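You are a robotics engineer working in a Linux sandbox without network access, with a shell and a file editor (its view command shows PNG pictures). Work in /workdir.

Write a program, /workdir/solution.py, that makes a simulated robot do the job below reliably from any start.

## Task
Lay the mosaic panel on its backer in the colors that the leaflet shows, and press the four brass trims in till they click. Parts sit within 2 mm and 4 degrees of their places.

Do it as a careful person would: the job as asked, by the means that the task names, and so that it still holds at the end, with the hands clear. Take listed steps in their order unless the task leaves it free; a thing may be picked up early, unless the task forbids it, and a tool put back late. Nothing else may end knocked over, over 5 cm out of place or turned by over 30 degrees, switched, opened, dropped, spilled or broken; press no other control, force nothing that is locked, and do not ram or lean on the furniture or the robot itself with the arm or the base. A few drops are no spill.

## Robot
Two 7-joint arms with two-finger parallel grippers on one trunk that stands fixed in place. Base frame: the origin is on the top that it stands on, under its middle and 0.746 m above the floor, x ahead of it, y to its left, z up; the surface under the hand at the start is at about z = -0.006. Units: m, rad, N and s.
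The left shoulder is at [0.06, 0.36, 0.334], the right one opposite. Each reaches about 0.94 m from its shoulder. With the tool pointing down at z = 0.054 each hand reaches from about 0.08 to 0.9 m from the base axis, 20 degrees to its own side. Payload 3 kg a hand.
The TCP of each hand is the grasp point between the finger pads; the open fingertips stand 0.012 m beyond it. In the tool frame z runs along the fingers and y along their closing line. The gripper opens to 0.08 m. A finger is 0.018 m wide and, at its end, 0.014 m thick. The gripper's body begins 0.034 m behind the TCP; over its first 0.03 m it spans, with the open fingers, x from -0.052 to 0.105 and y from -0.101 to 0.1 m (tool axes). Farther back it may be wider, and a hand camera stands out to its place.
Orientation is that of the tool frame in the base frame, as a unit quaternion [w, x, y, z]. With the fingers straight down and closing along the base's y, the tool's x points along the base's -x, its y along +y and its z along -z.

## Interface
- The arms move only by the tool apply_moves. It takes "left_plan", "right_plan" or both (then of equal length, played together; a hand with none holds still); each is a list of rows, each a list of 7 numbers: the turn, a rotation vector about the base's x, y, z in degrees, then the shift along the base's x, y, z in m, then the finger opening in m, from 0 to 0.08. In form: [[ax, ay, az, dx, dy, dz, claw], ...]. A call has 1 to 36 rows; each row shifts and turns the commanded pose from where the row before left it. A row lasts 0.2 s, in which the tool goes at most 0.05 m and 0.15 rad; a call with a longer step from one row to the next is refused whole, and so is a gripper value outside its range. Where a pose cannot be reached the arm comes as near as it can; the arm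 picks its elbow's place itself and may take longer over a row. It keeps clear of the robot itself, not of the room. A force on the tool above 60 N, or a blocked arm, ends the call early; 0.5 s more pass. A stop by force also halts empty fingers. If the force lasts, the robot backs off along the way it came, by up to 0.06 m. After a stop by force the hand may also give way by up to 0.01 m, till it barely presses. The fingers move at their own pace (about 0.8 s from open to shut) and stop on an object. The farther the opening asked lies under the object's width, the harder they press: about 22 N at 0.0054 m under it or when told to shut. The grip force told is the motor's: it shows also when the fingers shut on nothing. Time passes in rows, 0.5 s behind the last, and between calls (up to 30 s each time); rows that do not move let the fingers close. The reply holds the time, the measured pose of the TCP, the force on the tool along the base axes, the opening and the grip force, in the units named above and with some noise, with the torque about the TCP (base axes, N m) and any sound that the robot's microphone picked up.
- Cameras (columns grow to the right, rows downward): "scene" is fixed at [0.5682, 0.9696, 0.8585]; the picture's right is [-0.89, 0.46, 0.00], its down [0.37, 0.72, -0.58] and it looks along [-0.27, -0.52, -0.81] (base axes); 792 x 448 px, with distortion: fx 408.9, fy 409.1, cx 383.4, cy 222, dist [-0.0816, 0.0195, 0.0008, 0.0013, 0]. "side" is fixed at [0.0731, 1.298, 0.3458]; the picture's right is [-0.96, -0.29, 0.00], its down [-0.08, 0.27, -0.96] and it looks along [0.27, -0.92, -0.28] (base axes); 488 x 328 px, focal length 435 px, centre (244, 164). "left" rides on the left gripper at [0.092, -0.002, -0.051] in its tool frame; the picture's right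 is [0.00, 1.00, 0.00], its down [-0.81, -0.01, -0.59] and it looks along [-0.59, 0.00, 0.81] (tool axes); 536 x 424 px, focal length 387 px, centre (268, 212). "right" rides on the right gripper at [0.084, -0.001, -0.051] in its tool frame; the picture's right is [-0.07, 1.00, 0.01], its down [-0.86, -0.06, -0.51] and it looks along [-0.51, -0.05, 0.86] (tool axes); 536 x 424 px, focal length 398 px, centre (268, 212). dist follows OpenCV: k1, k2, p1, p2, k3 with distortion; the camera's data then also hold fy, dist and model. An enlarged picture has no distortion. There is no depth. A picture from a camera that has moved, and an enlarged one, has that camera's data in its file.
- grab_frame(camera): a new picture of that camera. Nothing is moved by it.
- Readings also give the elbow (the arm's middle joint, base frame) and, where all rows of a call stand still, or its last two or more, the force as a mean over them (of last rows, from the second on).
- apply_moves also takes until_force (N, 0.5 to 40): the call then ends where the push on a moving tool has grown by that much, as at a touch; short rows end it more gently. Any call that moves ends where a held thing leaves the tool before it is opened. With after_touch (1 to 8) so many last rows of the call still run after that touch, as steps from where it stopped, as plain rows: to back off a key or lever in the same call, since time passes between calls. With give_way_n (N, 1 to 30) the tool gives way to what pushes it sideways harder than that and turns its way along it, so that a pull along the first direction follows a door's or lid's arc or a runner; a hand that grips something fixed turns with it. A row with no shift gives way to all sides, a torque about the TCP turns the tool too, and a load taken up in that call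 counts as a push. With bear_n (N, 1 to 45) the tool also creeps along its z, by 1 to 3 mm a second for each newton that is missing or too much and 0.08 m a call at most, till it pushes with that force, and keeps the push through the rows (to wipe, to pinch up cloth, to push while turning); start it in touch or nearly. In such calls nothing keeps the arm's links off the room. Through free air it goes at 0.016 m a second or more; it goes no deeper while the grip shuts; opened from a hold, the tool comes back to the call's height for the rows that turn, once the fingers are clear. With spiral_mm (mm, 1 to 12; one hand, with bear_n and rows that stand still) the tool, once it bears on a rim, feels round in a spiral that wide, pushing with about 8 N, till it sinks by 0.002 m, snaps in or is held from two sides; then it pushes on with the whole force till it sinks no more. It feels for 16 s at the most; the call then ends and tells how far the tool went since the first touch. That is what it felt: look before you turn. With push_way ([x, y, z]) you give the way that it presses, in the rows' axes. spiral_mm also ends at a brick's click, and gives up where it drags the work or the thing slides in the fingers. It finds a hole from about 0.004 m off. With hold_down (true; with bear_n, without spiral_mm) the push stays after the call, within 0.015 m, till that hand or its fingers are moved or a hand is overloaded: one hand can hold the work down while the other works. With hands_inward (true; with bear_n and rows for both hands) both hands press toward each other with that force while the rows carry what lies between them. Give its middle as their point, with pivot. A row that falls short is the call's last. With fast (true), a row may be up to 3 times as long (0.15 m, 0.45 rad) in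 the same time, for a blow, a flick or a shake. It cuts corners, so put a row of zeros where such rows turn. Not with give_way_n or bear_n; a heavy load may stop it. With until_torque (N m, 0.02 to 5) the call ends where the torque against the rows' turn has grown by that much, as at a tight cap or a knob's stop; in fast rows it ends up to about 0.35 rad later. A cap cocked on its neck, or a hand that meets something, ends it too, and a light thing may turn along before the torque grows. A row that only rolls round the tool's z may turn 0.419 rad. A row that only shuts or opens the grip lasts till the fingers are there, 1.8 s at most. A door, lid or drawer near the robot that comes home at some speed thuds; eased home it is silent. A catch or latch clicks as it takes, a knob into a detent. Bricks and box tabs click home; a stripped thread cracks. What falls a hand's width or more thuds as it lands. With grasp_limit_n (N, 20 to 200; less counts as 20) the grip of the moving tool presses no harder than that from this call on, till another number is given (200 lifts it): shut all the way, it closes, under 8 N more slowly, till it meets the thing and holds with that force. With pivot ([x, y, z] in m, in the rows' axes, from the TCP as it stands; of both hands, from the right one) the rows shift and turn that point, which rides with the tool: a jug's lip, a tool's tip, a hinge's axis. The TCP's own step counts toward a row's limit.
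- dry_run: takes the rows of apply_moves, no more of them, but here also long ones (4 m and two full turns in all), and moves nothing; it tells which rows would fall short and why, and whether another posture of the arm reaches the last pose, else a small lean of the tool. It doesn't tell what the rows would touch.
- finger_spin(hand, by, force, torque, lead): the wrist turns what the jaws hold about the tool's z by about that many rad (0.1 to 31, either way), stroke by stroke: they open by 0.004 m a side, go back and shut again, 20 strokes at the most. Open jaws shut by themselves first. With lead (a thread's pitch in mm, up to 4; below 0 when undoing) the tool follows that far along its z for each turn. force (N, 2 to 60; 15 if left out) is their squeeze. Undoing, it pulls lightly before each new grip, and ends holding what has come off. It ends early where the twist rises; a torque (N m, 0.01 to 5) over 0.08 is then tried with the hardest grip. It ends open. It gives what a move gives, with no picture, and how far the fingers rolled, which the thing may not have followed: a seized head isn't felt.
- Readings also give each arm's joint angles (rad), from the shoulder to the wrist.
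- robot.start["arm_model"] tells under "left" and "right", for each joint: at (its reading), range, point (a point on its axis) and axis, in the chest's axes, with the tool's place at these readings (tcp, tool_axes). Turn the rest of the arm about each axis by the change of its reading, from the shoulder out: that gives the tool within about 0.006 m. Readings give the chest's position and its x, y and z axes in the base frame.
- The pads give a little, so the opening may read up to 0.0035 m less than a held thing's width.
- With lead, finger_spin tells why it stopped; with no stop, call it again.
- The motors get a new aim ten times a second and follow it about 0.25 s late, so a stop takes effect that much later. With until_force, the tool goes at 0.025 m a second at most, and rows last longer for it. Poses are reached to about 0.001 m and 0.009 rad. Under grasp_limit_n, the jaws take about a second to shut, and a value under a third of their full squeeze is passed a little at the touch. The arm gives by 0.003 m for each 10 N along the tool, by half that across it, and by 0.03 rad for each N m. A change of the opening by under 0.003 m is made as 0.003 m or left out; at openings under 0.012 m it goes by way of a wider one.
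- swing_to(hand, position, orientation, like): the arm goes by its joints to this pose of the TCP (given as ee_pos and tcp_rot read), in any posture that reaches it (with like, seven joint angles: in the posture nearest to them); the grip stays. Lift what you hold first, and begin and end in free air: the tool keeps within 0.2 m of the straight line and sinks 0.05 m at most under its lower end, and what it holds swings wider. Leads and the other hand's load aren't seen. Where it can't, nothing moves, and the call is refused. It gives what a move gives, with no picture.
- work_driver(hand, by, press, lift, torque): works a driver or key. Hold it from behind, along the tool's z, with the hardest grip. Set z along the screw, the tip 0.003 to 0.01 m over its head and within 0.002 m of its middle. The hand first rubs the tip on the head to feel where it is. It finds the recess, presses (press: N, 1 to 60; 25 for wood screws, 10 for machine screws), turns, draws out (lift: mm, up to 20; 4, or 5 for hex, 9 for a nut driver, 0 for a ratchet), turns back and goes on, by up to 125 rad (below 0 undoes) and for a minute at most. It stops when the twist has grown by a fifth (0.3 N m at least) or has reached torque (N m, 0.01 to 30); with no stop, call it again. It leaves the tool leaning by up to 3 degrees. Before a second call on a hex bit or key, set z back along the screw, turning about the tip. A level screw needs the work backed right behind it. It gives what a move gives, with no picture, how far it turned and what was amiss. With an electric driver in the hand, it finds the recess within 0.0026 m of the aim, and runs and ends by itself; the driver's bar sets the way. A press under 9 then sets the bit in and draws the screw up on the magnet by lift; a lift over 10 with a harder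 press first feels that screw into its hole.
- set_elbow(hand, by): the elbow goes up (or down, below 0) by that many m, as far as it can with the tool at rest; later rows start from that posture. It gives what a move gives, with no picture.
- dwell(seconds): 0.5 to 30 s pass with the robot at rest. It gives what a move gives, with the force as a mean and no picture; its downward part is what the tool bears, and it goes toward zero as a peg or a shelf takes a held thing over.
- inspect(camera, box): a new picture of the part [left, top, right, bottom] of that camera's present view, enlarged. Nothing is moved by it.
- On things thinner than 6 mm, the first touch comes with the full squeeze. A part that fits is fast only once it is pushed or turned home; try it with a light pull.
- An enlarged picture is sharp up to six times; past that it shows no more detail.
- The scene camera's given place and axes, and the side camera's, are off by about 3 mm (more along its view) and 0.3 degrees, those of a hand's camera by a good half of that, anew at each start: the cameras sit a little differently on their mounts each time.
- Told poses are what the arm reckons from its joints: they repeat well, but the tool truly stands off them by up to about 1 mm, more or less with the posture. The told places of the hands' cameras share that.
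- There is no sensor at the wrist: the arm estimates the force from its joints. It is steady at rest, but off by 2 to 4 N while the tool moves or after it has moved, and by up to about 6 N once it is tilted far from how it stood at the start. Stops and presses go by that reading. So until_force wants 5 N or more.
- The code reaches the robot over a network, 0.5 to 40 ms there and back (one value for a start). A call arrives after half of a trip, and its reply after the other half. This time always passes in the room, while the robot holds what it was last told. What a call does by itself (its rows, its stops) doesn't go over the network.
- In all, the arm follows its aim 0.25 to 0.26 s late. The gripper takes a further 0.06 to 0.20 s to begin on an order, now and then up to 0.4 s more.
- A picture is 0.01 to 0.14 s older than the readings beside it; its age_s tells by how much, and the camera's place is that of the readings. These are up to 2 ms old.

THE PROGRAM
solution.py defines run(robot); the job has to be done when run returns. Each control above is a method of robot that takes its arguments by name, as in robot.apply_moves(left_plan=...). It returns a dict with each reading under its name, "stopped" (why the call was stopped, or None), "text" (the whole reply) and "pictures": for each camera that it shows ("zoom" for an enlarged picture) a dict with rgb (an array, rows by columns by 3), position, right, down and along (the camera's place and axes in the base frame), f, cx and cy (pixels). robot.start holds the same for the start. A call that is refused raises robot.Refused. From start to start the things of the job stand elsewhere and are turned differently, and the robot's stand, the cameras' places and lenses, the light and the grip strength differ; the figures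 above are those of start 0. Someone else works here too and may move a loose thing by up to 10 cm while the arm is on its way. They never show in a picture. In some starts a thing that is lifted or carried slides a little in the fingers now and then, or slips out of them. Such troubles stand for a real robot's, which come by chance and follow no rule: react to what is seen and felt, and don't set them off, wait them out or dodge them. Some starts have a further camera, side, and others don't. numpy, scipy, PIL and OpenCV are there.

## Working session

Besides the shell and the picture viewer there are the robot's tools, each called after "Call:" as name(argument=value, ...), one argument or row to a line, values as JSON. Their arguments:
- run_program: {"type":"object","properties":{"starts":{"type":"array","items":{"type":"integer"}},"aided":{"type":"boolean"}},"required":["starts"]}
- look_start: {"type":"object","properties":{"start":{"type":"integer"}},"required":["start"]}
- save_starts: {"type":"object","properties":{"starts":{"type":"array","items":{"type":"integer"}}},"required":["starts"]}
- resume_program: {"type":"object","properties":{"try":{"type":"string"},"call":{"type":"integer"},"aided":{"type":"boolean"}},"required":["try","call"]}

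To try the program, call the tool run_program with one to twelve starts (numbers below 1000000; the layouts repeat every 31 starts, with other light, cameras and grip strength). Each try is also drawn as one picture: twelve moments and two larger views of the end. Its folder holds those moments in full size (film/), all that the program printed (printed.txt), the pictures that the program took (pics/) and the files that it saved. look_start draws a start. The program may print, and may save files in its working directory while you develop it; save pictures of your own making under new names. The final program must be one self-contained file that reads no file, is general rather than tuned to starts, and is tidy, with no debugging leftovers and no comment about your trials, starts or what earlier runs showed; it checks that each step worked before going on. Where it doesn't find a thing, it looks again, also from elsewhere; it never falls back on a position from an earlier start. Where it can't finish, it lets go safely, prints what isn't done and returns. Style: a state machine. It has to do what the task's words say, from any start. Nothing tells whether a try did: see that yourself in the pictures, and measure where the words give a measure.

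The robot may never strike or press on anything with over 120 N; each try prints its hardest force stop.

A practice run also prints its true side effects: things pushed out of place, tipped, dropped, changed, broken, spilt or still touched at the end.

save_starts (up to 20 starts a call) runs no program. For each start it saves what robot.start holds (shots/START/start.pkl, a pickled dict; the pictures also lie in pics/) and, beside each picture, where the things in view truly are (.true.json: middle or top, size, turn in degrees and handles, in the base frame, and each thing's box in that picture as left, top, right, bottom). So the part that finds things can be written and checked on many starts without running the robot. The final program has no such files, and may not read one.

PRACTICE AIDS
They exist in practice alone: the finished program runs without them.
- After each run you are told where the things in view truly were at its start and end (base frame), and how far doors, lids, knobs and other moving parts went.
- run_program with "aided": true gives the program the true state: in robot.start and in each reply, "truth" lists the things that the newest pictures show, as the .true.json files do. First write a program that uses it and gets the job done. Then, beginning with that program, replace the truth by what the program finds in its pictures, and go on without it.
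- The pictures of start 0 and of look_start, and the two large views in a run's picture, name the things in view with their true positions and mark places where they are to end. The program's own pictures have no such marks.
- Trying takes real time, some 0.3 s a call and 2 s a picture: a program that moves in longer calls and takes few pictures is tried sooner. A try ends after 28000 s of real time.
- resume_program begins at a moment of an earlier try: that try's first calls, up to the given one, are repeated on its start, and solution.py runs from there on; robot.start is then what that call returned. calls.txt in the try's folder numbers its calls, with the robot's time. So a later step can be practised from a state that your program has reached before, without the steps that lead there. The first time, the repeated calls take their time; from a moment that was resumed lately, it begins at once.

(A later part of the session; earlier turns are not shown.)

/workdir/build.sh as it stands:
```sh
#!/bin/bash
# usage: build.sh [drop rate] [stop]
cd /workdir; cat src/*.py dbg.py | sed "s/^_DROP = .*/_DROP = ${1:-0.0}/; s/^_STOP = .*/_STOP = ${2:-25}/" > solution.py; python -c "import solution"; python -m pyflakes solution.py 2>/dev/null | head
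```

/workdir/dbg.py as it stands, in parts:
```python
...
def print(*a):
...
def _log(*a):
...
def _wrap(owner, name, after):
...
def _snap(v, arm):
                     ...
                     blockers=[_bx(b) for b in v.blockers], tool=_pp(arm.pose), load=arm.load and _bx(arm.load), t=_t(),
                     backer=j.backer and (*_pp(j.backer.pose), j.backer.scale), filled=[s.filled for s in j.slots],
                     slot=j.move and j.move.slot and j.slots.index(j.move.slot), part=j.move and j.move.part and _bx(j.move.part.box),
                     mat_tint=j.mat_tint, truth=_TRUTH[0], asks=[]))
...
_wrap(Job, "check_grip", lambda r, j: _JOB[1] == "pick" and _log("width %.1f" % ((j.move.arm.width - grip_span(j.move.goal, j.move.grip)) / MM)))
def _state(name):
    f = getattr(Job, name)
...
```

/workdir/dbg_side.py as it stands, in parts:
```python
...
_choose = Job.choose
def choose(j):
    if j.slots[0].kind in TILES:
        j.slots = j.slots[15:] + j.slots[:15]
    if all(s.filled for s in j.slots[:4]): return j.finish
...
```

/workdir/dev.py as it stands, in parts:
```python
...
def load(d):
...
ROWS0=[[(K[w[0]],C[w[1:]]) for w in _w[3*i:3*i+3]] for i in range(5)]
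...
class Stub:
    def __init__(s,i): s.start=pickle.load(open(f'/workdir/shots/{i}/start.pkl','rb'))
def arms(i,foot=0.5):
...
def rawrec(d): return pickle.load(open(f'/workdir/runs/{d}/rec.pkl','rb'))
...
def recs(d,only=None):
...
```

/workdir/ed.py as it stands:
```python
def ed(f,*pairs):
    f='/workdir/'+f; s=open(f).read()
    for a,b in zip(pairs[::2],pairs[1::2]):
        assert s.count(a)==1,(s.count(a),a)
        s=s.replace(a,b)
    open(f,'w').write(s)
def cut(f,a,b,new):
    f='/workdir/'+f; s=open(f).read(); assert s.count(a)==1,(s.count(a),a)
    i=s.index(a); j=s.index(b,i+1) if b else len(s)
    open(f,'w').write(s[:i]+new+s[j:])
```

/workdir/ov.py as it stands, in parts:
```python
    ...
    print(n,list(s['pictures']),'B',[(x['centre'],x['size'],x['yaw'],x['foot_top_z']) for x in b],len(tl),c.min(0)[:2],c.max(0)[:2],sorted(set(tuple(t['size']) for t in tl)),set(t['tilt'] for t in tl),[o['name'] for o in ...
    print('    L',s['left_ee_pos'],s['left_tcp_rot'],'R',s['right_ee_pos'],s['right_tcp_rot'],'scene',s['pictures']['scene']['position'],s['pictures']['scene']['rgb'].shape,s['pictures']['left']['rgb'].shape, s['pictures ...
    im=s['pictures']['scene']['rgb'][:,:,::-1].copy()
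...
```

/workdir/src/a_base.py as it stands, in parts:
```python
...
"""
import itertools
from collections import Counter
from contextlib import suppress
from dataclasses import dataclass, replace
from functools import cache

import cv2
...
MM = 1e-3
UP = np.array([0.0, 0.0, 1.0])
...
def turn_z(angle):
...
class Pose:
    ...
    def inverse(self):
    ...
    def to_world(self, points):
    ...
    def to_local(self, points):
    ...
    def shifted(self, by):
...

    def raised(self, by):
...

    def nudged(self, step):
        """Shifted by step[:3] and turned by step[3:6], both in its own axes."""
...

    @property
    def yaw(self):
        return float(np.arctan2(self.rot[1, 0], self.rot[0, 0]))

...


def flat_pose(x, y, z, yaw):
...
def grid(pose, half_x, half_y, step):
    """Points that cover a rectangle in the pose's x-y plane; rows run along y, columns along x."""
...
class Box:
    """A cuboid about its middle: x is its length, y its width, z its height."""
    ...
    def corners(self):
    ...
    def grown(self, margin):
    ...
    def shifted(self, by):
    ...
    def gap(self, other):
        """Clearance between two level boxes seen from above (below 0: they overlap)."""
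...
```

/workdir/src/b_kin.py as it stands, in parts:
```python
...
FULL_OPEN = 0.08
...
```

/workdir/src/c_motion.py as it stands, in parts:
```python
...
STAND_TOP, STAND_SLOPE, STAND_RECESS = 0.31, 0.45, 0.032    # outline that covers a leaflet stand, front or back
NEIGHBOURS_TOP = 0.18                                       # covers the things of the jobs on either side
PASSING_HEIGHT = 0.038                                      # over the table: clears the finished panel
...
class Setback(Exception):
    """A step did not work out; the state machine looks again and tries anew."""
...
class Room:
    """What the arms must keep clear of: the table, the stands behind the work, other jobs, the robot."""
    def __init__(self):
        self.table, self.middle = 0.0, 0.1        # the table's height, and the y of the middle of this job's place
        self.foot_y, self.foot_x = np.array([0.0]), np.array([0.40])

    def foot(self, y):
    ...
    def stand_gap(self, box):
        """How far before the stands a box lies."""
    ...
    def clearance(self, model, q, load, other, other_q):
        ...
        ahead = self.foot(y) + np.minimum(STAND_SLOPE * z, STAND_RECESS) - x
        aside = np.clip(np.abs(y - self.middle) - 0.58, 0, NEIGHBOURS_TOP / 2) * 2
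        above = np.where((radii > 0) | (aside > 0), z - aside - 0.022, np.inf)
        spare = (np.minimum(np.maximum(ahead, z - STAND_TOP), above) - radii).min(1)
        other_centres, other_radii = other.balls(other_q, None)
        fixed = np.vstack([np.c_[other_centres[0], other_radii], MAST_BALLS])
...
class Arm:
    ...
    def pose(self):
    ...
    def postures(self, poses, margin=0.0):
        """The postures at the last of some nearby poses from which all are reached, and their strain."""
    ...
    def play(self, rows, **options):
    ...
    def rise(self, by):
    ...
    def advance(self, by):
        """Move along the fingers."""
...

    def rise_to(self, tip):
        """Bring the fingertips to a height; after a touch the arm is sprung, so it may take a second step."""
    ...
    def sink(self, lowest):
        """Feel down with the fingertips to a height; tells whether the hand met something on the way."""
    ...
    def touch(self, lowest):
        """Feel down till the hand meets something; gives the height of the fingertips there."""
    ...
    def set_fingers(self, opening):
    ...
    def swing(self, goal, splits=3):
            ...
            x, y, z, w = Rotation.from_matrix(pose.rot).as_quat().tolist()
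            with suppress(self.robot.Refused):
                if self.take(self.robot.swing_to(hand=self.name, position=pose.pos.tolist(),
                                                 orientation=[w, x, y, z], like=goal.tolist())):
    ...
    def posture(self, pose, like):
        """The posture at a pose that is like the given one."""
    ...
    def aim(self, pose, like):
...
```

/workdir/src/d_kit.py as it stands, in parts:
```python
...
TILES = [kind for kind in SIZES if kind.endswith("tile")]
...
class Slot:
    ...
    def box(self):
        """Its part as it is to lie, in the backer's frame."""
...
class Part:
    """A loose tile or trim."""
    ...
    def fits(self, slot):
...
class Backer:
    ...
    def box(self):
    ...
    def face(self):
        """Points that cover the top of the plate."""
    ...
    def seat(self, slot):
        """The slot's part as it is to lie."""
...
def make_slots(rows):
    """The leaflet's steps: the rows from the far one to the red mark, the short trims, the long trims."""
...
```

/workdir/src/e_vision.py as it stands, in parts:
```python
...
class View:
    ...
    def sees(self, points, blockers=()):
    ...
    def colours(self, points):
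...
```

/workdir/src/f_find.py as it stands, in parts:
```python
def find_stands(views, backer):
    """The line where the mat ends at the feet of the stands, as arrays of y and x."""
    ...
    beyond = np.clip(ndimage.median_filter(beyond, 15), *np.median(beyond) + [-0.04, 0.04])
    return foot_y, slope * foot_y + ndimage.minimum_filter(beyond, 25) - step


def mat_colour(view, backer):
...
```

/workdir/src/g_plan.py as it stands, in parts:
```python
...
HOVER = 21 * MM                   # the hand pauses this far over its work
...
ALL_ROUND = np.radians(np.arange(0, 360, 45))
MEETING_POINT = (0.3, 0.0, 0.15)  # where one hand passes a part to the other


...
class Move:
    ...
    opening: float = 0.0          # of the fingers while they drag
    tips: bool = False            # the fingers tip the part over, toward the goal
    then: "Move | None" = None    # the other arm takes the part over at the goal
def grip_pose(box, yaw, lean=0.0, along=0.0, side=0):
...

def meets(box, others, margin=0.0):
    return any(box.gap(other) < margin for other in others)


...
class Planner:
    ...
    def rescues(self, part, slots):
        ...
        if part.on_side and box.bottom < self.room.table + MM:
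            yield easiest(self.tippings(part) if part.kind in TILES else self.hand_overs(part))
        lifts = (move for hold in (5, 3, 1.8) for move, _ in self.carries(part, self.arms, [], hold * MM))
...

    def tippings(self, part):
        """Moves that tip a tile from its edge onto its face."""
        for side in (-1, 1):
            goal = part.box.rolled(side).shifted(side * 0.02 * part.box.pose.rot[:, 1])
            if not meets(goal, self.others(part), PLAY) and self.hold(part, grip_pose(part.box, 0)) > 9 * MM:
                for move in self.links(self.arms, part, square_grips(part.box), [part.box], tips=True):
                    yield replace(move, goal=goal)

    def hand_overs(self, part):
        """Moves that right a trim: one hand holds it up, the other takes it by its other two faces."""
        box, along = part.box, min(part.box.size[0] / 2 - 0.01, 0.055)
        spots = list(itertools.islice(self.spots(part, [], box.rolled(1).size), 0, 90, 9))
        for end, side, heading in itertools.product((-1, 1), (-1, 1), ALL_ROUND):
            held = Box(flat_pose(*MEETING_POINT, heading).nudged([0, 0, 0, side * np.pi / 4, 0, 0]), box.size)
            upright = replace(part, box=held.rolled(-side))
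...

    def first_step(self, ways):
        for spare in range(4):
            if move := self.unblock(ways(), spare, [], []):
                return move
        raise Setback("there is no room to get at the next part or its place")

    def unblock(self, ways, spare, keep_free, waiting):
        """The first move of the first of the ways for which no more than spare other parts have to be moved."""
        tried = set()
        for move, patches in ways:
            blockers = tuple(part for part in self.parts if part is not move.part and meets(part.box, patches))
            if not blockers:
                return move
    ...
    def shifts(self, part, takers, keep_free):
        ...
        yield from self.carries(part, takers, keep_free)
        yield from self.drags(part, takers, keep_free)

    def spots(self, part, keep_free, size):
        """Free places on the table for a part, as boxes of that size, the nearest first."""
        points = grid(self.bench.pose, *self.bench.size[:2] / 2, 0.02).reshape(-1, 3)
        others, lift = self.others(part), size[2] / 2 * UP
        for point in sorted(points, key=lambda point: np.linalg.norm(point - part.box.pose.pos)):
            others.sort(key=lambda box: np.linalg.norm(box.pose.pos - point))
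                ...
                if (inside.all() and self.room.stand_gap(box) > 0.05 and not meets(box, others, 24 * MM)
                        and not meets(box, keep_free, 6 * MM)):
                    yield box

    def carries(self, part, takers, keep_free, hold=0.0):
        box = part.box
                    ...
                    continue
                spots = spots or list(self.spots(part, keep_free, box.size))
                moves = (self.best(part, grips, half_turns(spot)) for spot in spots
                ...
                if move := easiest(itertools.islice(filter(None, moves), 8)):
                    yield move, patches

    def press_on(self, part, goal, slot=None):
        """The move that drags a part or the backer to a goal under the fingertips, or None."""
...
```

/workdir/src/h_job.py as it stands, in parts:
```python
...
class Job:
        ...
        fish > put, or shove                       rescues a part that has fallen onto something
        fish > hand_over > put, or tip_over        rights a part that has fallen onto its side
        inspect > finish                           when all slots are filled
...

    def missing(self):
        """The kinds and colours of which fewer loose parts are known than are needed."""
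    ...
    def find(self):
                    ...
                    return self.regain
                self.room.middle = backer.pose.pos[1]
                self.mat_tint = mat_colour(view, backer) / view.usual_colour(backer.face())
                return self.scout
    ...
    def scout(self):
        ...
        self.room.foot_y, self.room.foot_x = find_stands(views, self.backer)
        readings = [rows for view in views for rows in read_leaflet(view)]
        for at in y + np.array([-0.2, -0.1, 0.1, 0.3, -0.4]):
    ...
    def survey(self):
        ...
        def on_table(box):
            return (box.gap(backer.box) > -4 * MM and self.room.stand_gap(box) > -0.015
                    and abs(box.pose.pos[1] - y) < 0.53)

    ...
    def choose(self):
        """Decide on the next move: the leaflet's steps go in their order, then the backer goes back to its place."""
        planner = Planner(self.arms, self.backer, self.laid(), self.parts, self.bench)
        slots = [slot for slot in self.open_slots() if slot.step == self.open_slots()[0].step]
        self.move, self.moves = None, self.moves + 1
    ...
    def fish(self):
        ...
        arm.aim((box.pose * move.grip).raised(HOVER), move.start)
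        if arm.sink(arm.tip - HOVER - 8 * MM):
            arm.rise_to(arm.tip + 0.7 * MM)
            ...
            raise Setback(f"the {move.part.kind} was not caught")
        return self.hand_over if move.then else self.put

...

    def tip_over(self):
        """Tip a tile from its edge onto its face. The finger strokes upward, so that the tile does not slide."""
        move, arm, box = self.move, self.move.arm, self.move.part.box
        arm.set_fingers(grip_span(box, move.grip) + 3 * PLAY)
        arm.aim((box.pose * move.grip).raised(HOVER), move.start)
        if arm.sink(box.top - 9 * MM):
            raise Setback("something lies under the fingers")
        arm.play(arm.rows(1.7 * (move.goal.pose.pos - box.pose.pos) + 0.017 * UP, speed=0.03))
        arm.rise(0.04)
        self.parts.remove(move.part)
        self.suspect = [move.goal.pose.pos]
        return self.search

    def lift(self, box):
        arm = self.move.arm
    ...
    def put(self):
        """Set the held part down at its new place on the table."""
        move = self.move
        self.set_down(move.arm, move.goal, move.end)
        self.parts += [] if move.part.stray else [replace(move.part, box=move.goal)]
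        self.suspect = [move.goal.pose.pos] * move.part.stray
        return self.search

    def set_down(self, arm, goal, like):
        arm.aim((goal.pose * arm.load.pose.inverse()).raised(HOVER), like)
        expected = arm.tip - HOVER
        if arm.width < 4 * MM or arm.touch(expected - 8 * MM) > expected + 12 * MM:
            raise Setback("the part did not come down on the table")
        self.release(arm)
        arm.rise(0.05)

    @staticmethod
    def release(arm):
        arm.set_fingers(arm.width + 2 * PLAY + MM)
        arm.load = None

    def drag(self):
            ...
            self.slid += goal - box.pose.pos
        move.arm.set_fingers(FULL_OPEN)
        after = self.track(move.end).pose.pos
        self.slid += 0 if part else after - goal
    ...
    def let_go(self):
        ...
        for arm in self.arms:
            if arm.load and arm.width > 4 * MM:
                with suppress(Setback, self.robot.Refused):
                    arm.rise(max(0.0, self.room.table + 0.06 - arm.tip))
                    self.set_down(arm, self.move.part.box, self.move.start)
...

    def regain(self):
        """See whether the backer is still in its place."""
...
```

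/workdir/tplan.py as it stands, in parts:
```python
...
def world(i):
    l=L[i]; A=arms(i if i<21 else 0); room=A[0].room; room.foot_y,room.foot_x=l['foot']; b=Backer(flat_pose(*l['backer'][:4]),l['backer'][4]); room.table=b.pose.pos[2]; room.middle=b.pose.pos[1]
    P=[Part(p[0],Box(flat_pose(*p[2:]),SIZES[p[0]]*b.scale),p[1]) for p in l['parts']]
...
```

```bash
cd /workdir && python - <<'E'
from ed import *
ed('src/c_motion.py','''        self.table, self.middle = 0.0, 0.1        # the table's height, and the y of the middle of this job's place
        self.foot_y, self.foot_x = np.array([0.0]), np.array([0.40])
''','''        self.table = 0.0                          # its height
        self.foot_y, self.foot_x = np.array([-1.0, 1.0]), np.array([0.4, 0.4])
        self.ends = (0.0, 0.0)                    # of this job's place along the table; beyond them the arms stay high

    def along(self, points):
        """How far along the table points lie."""
        way = np.array([self.foot_x[-1] - self.foot_x[0], self.foot_y[-1] - self.foot_y[0], 0])
        return points @ way / np.linalg.norm(way)

    def inside(self, points):
        """How far points lie from the nearer end of this job's place (below 0: beyond it)."""
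        along = self.along(points)
        return np.minimum(along - self.ends[0], self.ends[1] - along)
''','''        aside = np.clip(np.abs(y - self.middle) - 0.58, 0, NEIGHBOURS_TOP / 2) * 2
        above = np.where((radii > 0) | (aside > 0), z - aside - 0.022, np.inf)
        spare = (np.minimum(np.maximum(ahead, z - STAND_TOP), above) - radii).min(1)
''','''        spare = (np.minimum.reduce([np.maximum(ahead, z - STAND_TOP), np.where(radii > 0, z - 0.022, np.inf),
                                    np.maximum(self.inside(centres), z - NEIGHBOURS_TOP)]) - radii).min(1)
''','NEIGHBOURS_TOP = 0.18 ','NEIGHBOURS_TOP = 0.19 ','''    def rise_to(''','''    def roll(self, vector, point):
        """Turn the hand slowly by a rotation vector about a point."""
        self.play([[*np.degrees(vector) / 12, 0, 0, 0, self.opening]] * 12, pivot=(point - self.pose.pos).tolist())

    def rise_to(''')
ed('src/f_find.py','''    return foot_y, slope * foot_y + ndimage.minimum_filter(beyond, 25) - step
''','''    foot_y, beyond = np.r_[y - 2, foot_y, y + 2], np.pad(ndimage.minimum_filter(beyond, 25), 1, "minimum")
    return foot_y, slope * foot_y + beyond - step


def find_ends(views, backer, room):
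    """Where this job's place ends along the table: just beyond a blue tape, or with none, well beyond the parts."""
    points = grid(backer.pose.shifted([-0.06, 0, 0]), 0.58, 0.1, 4 * MM)
    tape = []
    for view in views:
        red, green, blue = np.log((view.colours(points) + 1) / mat_colour(view, backer)).transpose(2, 0, 1)
        tape.extend(room.along(points[(blue - green > 0.14) & (blue > red) & view.sees(points)]))
    middle, ends = room.along(backer.pose.pos), []
    for side in (-1, 1):
        far = [side * (at - middle) for at in tape if side * (at - middle) > 0.3]
        ends.append(middle + side * (np.median(far) + 0.045 if len(far) > 80 else 0.58))
    return ends
''')
cut('src/g_plan.py','    def tippings(','    def hand_overs(','''    def tippings(self, part):
        """Moves that stand a tile where the hand has room to tip it over, toward the y of the goal."""
        for spot in self.spots(part, [], part.box.size):
            for goal in half_turns(spot):
                if meets(Box(goal.pose * flat_pose(0, 0.1, 0, 0), np.array([0.09, 0.08, 0])), self.others(part)):
                    continue
                for move in self.links(self.arms, part, square_grips(part.box), [goal], tips=True):
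                    tipped = (goal.pose.nudged([0, 0.02, 0, -TIPPING, 0, 0]) * move.grip).raised(HOVER)
                    with suppress(OutOfReach):
                        move.arm.posture(tipped, move.end)
                        yield move

''')
ed('src/g_plan.py','''            yield easiest(self.tippings(part) if part.kind in TILES else self.hand_overs(part))''',
'''            yield easiest(itertools.islice(self.tippings(part), 12) if part.kind in TILES else self.hand_overs(part))''',
'''MEETING_POINT = (0.3, 0.0, 0.15)  # where one hand passes a part to the other
''','''TIPPING = np.radians(29)          # a tile that leans this far on its edge falls onto its face
''','''        box, along = part.box, min(part.box.size[0] / 2 - 0.01, 0.055)
''','''        box, along = part.box, 0.042
        meeting = 0.3, np.clip(self.bench.pose.pos[1], -0.16, 0.16), self.room.table + 0.14
''','*MEETING_POINT','*meeting',"# the fingers tip the part over, toward the goal","# the part is tipped over at the goal",
'''        others, lift = self.others(part), size[2] / 2 * UP
''','''        feet = [Box(flat_pose(*arm.model.shoulder, 0), np.array([0.2, 0.2, 0])) for arm in self.arms]
        others, lift = self.others(part) + feet, size[2] / 2 * UP
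''','''                        and not meets(box, keep_free, 6 * MM)):
                    yield box
''','''                        and not meets(box, keep_free, 6 * MM) and self.room.inside(box.corners()).min() > 0.08):
                    yield box

    def resting_places(self, arm):
        """Free spots where an arm can lay down what it holds, each with the posture over it."""
        held = Part("", Box(arm.pose * arm.load.pose, arm.load.size))
        for spot in self.spots(held, [], held.box.size):
            for goal in half_turns(spot):
                for q in arm.postures([(goal.pose * arm.load.pose.inverse()).raised(by) for by in (0, HOVER)])[0][:1]:
                    yield goal, q
''')
cut('src/h_job.py','    def tip_over(','    def lift(','''    def tip_over(self):
        """Stand the held tile on its edge, lean it over and let it fall onto its face."""
        move, arm, goal = self.move, self.move.arm, self.move.goal
        self.set_down(arm, goal, move.end)
        arm.rise_to(arm.tip + 2 * MM)
        arm.roll(-TIPPING * goal.pose.rot[:, 0], goal.pose.to_world(goal.size * [0, 0.5, -0.5]))
        self.release(arm)
        arm.advance(-0.07)
        self.suspect = [goal.pose.pos]
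        return self.search

''')
cut('src/h_job.py','''        move = self.move
        self.set_down(move.arm''','    @staticmethod','''        move = self.move
        self.set_down(move.arm, move.goal, move.end)
        self.release(move.arm)
        move.arm.rise(0.05)
        if move.part.stray:
            self.suspect = [move.goal.pose.pos]
            return self.search
        self.parts.append(replace(move.part, box=move.goal))
        return self.choose

    @staticmethod
    def set_down(arm, goal, like):
        arm.aim((goal.pose * arm.load.pose.inverse()).raised(HOVER), like)
        expected = arm.tip - HOVER
        if arm.width < 4 * MM or arm.touch(expected - 8 * MM) > expected + 12 * MM:
            raise Setback("the part did not come down on the table")

''')
cut('src/h_job.py','''            if arm.load and arm.width > 4 * MM:
                with suppress''','''            with suppress(self.robot.Refused):
                self.release''','''            if arm.load and arm.width > 4 * MM:
                self.unload(arm)
''')
ed('src/h_job.py','''    def regain(self):''','''    def unload(self, arm):
        """Bring a held part down on a free spot or, if none can be reached, on whatever lies under it."""
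        for goal, like in itertools.islice(self.planner().resting_places(arm), 0, 60, 15):
            with suppress(Setback, self.robot.Refused):
                arm.rise(max(0.0, self.room.table + 0.06 - arm.tip))
                if arm.width > 4 * MM:
                    self.set_down(arm, goal, like)
                return
        with suppress(self.robot.Refused):
            arm.roll(np.cross(UP, arm.pose.rot[:, 2]), arm.pose.pos)
            arm.sink(self.room.table)

    def regain(self):''','''        planner = Planner(self.arms, self.backer, self.laid(), self.parts, self.bench)
''','''        planner = self.planner()
''','''    def missing(self):''','''    def planner(self):
        return Planner(self.arms, self.backer, self.laid(), self.parts, self.bench)

    def missing(self):''','''                self.room.middle = backer.pose.pos[1]
''','','''        readings = [rows''','''        self.room.ends = find_ends(views, self.backer, self.room)
        readings = [rows''','arm.sink(arm.tip - HOVER - 8 * MM)','arm.sink(arm.tip - HOVER - (5 if move.tips else 9) * MM)',
'return self.hand_over if move.then else self.put','return self.hand_over if move.then else self.tip_over if move.tips else self.put',
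'fish > hand_over > put, or tip_over        rights','fish > tip_over, or fish > hand_over > put rights',
'''                    and abs(box.pose.pos[1] - y) < 0.53)''','''                    and self.room.inside(box.pose.pos) > -0.06)''')
ed('dbg.py','filled=[s.filled for s in j.slots],\n                     parts','filled=[s.filled for s in j.slots], ends=j.room.ends, bench=j.bench.pose.pos,\n                     parts')
ed('tplan.py','room.middle=b.pose.pos[1]','room.ends=l.get("ends",room.along(b.pose.pos)+np.array([-0.465,0.58]))')
E
cat > t48.py <<'E'
from dev import *
for i in range(6):
    R=rawrec(f'028_start{i}'); V=recs(R,[n for n,e in enumerate(R) if e['state']=='scout'][:5]); B=V[0].backer; r=Room(); r.foot_y,r.foot_x=find_stands(V,B)
    print(i,(find_ends(V,B,r)-r.along(B.pose.pos)).round(3),end='; ')
E
export OMP_NUM_THREADS=1 OPENBLAS_NUM_THREADS=1; python t48.py; echo; (python t44.py | cut -c1-70 | awk 'NR%2==0') & python tplan.py 0 1 2 3 4 5 | grep "extra\|FAIL" > o1.txt; wait; cat o1.txt
```

```text
0 [-0.47  0.58]; 1 [-0.47  0.58]; 2 [-0.473  0.58 ]; 3 [-0.474  0.58 ]; 4 [-0.467  0.58 ]; 5 [-0.464  0.58 ]; 
0 long trim [0.22 0.41] 0 0 None 0s
0 short trim [0.18 0.05] 144 36 ('left', 4.6, True, True, 135, 0.013) 
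1 long trim [ 0.24 -0.1 ] 936 208 ('left', 4.7, True, True, 45, 0.013)
1 long trim [ 0.17 -0.03] 0 0 None 0s
2 long trim [0.23 0.42] 0 0 None 0s
2 long trim [0.18 0.4 ] 0 0 None 0s
3 long trim [0.27 0.45] 0 0 None 1s
3 long trim [0.19 0.46] 0 0 None 0s
  extra 11 left 0 26s
  extra 10 left 0 22s
  FAIL ['black short tile of step 2', 'brown medium tile of step 2'] there is no room to get at the next part or its place 12.3s
  extra 1 left 18 20s
  extra 10 left 0 21s
  extra 7 left 0 9s
  extra 8 left 0 13s
```

```bash
cd /workdir && cat > t49.py <<'E'
from tplan import *
A,b,P,bench=world(int(sys.argv[1])); S=make_slots(ROWS0)
for k in range(9):
    o=[s for s in S if not s.filled]; sl=[s for s in o if s.step==o[0].step]; pl=Planner(A,b,[],P,bench)
    try: m=pl.next_move(sl)
    except Setback:
        print([(str(s),b.seat(s).pose.pos.round(3),[a.name for a in pl.layers(s,b)]) for s in sl])
        for s in sl:
            for p in P:
                if p.fits(s): print(p.kind,p.box.pose.pos.round(3),round(np.degrees(p.box.pose.yaw)),[pl.can_grip(a,p.box) for a in A],meets(finger_room(p.box,grip_pose(p.box,0)),pl.others(p)))
        for m,pa in itertools.islice(pl.slides(sl),4): print('slide',(m.goal.pose.pos-b.box.pose.pos).round(3),[(p.kind,p.box.pose.pos.round(3)) for p in P if meets(p.box,pa)])
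        for p in P:
            if p.kind=='long trim': print(p.box.pose.pos.round(3),round(np.degrees(p.box.pose.yaw)),len(list(pl.carries(p,A,[]))),len(list(pl.drags(p,A,[]))),len(list(pl.spots(p,[],p.box.size))))
        break
    box=m.part.box if m.part else b.box; print(m.slot,m.part and m.part.kind,(m.goal.pose.pos-box.pose.pos).round(3))
    if m.slot: m.slot.filled=True; P.remove(m.part)
    elif m.part: m.part.box=m.goal
    else: b=Backer(b.pose.shifted(m.goal.pose.pos-box.pose.pos),b.scale)
im=np.full((420,700,3),255,np.uint8); f=lambda p:np.round(np.c_[350-(p[:,1]-bench.pose.pos[1])*700,420-p[:,0]*700]).astype(np.int32)
for x in [b.box,bench]+[p.box for p in P]: cv2.polylines(im,[cv2.convexHull(f(x.corners()))],True,(0,0,0))
for a in A: cv2.circle(im,f(a.model.shoulder[None])[0].tolist(),70,(255,0,0))
cv2.imwrite('m1.png',im)
E
python t49.py 2
```

```text
None None [-0.024  0.024  0.   ]
white long tile of step 2 long tile [ 0.098 -0.138  0.012]
[('black short tile of step 2', array([0.392, 0.426, 0.007]), []), ('brown medium tile of step 2', array([0.392, 0.362, 0.007]), [])]
short tile [ 0.312  0.178 -0.005] 142 [True, True] False
medium tile [ 0.353  0.66  -0.005] 122 [True, False] False
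medium tile [ 0.371  0.79  -0.005] 97 [True, False] False
slide [-0.015  0.     0.   ] [('long trim', array([ 0.235,  0.415, -0.002]))]
slide [-0.012 -0.024  0.   ] [('long trim', array([ 0.235,  0.415, -0.002]))]
slide [-0.012  0.024  0.   ] [('long trim', array([ 0.235,  0.415, -0.002]))]
slide [-0.024  0.024  0.   ] [('long trim', array([ 0.235,  0.415, -0.002])), ('long tile', array([ 0.225,  0.622, -0.005]))]
[ 0.235  0.415 -0.002] 90 0 3 2
[ 0.184  0.401 -0.002] 85 2 5 2
```

View /workdir/m1.png

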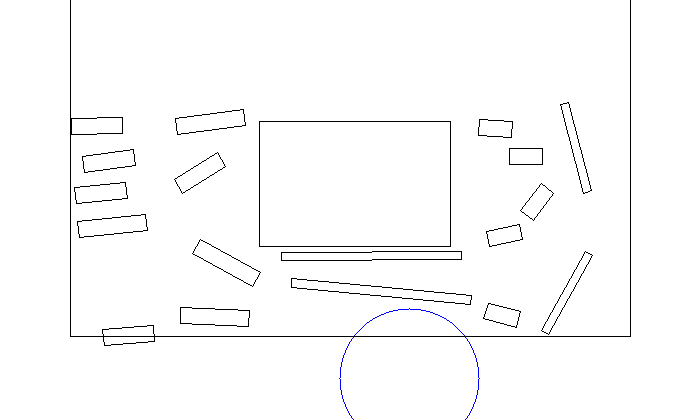

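```bash
cd /workdir && python - <<'E'
from ed import *
cut('src/g_plan.py','    def spots(','    def resting_places(','''    def spots(self, part, keep_free, size, crowd=0):
        """Places on the table for a part, as boxes of that size, the nearest first; crowd other parts lie there now."""
        points = grid(self.bench.pose, *self.bench.size[:2] / 2, 0.02).reshape(-1, 3)
        fixed = [self.backer.box] + [Box(flat_pose(*arm.model.shoulder, 0), np.full(3, 0.17)) for arm in self.arms]
        for point in sorted(points, key=lambda point: np.linalg.norm(point - part.box.pose.pos)):
            for yaw in (0, np.pi / 2):
                box = Box(Pose(point + size[2] / 2 * UP, turn_z(self.backer.pose.yaw + yaw)), size)
                inside = np.abs(self.bench.pose.to_local(box.corners()))[:, :2] < self.bench.size[:2] / 2
                if (inside.all() and self.room.stand_gap(box) > 0.05 and self.room.inside(box.corners()).min() > 0.08
                        and not meets(box, fixed, SPACING) and not meets(box, keep_free, 6 * MM)
                        and len(self.blockers(part, [box.grown(SPACING)])) == crowd):
                    yield box

''')
ed('src/g_plan.py','''            blockers = tuple(part for part in self.parts if part is not move.part and meets(part.box, patches))
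''','''            blockers = self.blockers(move.part, patches)
''','''    def unblock(''','''    def blockers(self, part, patches):
        return tuple(other for other in self.parts if other is not part and meets(other.box, patches))

    def unblock(''','''        yield from self.drags(part, takers, keep_free)
''','''        yield from self.drags(part, takers, keep_free)
        for crowd in (1, 2):
            yield from itertools.islice(self.carries(part, takers, keep_free, crowd=crowd), 3)
''','hold=0.0):','hold=0.0, crowd=0):','keep_free, box.size))','keep_free, box.size, crowd))',
'''                    yield move, patches

    def press_on''','''                    yield move, [*patches, move.goal.grown(SPACING)]

    def press_on''','''LEANS =''','''SPACING = 24 * MM                 # round a part that is put down
LEANS =''','''    def first_step(self, ways):
        for spare in range(4):
            if move := self.unblock(ways(), spare, [], []):
                return move
''','''    def first_step(self, ways):
        """The first move of the least blocked way. As a last resort, what is dragged pushes the blockers along."""
        for spare in range(5):
            if move := self.unblock(ways(), spare, [], []):
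                return move
        for move, _ in ways():
            if move.drags:
                return move
''')
ed('src/a_base.py','''def meets''','''def meets''') if 0 else None
ed('src/g_plan.py','''    return any(box.gap(other) < margin for other in others)''','''    return any(box.gap(other) < margin for other in others
               if math.dist(box.pose.pos[:2], other.pose.pos[:2]) < box.radius + other.radius + 2 * margin)''')
ed('src/a_base.py','import itertools\n','import itertools\nimport math\n','import cache\n','import cache, cached_property\n','''    @property
    def top(self):''','''    @cached_property
    def radius(self):
        return math.hypot(*self.size[:2]) / 2

    @property
    def top(self):''')
ed('src/h_job.py','''        move.arm.set_fingers(FULL_OPEN)
        after''','''        for pushed in self.planner().blockers(part, [move.goal]):
            self.parts.remove(pushed)
            self.surveyed = False
        move.arm.set_fingers(FULL_OPEN)
        after''')
E
export OMP_NUM_THREADS=1 OPENBLAS_NUM_THREADS=1; python tplan.py 2 | cut -c1-110 & python tplan.py 0 1 3 4 5 | grep "extra\|FAIL" > o1.txt; wait; cat o1.txt
```

```text
2 [ 0.3616  0.4149 -0.0096] gap 0.013 19
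  step 2 left drag None [0.362 0.415] [-0.024  0.024] lean 0 along 0.000 cost 1.3 7.0s
  step 2 left carry brown long tile [0.148 0.639] [0.042 0.106] lean 0 along 0.000 cost 1.1 12.6s
  step 2 left carry brass long trim [0.184 0.401] [ 0.066 -0.336] lean 0 along 0.117 cost 2.9 10.5s
  step 2 left carry green long tile [0.225 0.622] [0.025 0.023] lean 0 along 0.000 cost 1.2 9.1s
  step 2 left drag brass long trim [0.235 0.415] [-0.114  0.113] lean 0 along 0.000 cost 4.3 8.9s
  step 2 left drag None [0.338 0.438] [-0.015  0.   ] lean 0 along 0.000 cost 1.7 0.3s
  step 3 left carry green medium tile [0.421 0.807] [-0.211 -0.002] lean 0 along 0.000 cost 0.4 0.3s
  step 4 left drag None [0.323 0.438] [-0.015  0.   ] lean 0 along 0.000 cost 3.4 0.3s
  step 4 left drag black long tile [0.426 0.645] [-0.032  0.024] lean 0 along 0.000 cost 0.3 0.5s
  step 5 right carry brown short tile [0.15  0.228] [ 0.04  -0.003] lean 18 along 0.000 cost 0.8 0.9s
  step 6 right carry green short tile [0.418 0.238] [-0.048  0.007] lean 0 along 0.000 cost 0.4 0.4s
  step 6 left drag None [0.308 0.438] [ 0.024 -0.024] lean 0 along 0.000 cost 3.3 0.7s
  step 8 left drag None [0.332 0.415] [-0.022  0.065] lean 0 along 0.000 cost 1.9 2.4s
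  extra 13 left 0 56s
  extra 11 left 0 26s
  extra 10 left 0 22s
  extra 10 left 0 21s
  extra 7 left 0 9s
  extra 8 left 0 16s
```

```bash
cd /workdir && python - <<'E'
from ed import *
import pickle
P=[list(map(float,pickle.load(open(f'shots/{i}/start.pkl','rb'))['left_ee_pos'])) for i in (1,3)]
ed('dbg_side.py','def choose(j):\n',f'def choose(j):\n    if list(map(float, j.robot.start["left_ee_pos"])) not in {P}: return _choose(j)\n')
ed('dbg.py','def _state(name):','''def _lift(r, j, box):
    a = j.move.arm
    if "trim" in j.move.part.kind: _log("lifted along %.3f width %.1f" % (j.move.grip.pos[0], a.width / MM), "F", np.round(a.reply[a.name + "_ft_force"], 1), "T", np.round(a.reply[a.name + "_torque"], 2))
_wrap(Job, "lift", _lift)
def _state(name):''')
E
./build.sh 0 12; cat dbg_side.py >> solution.py; python -c "import solution"
```

```text
(no output)
```

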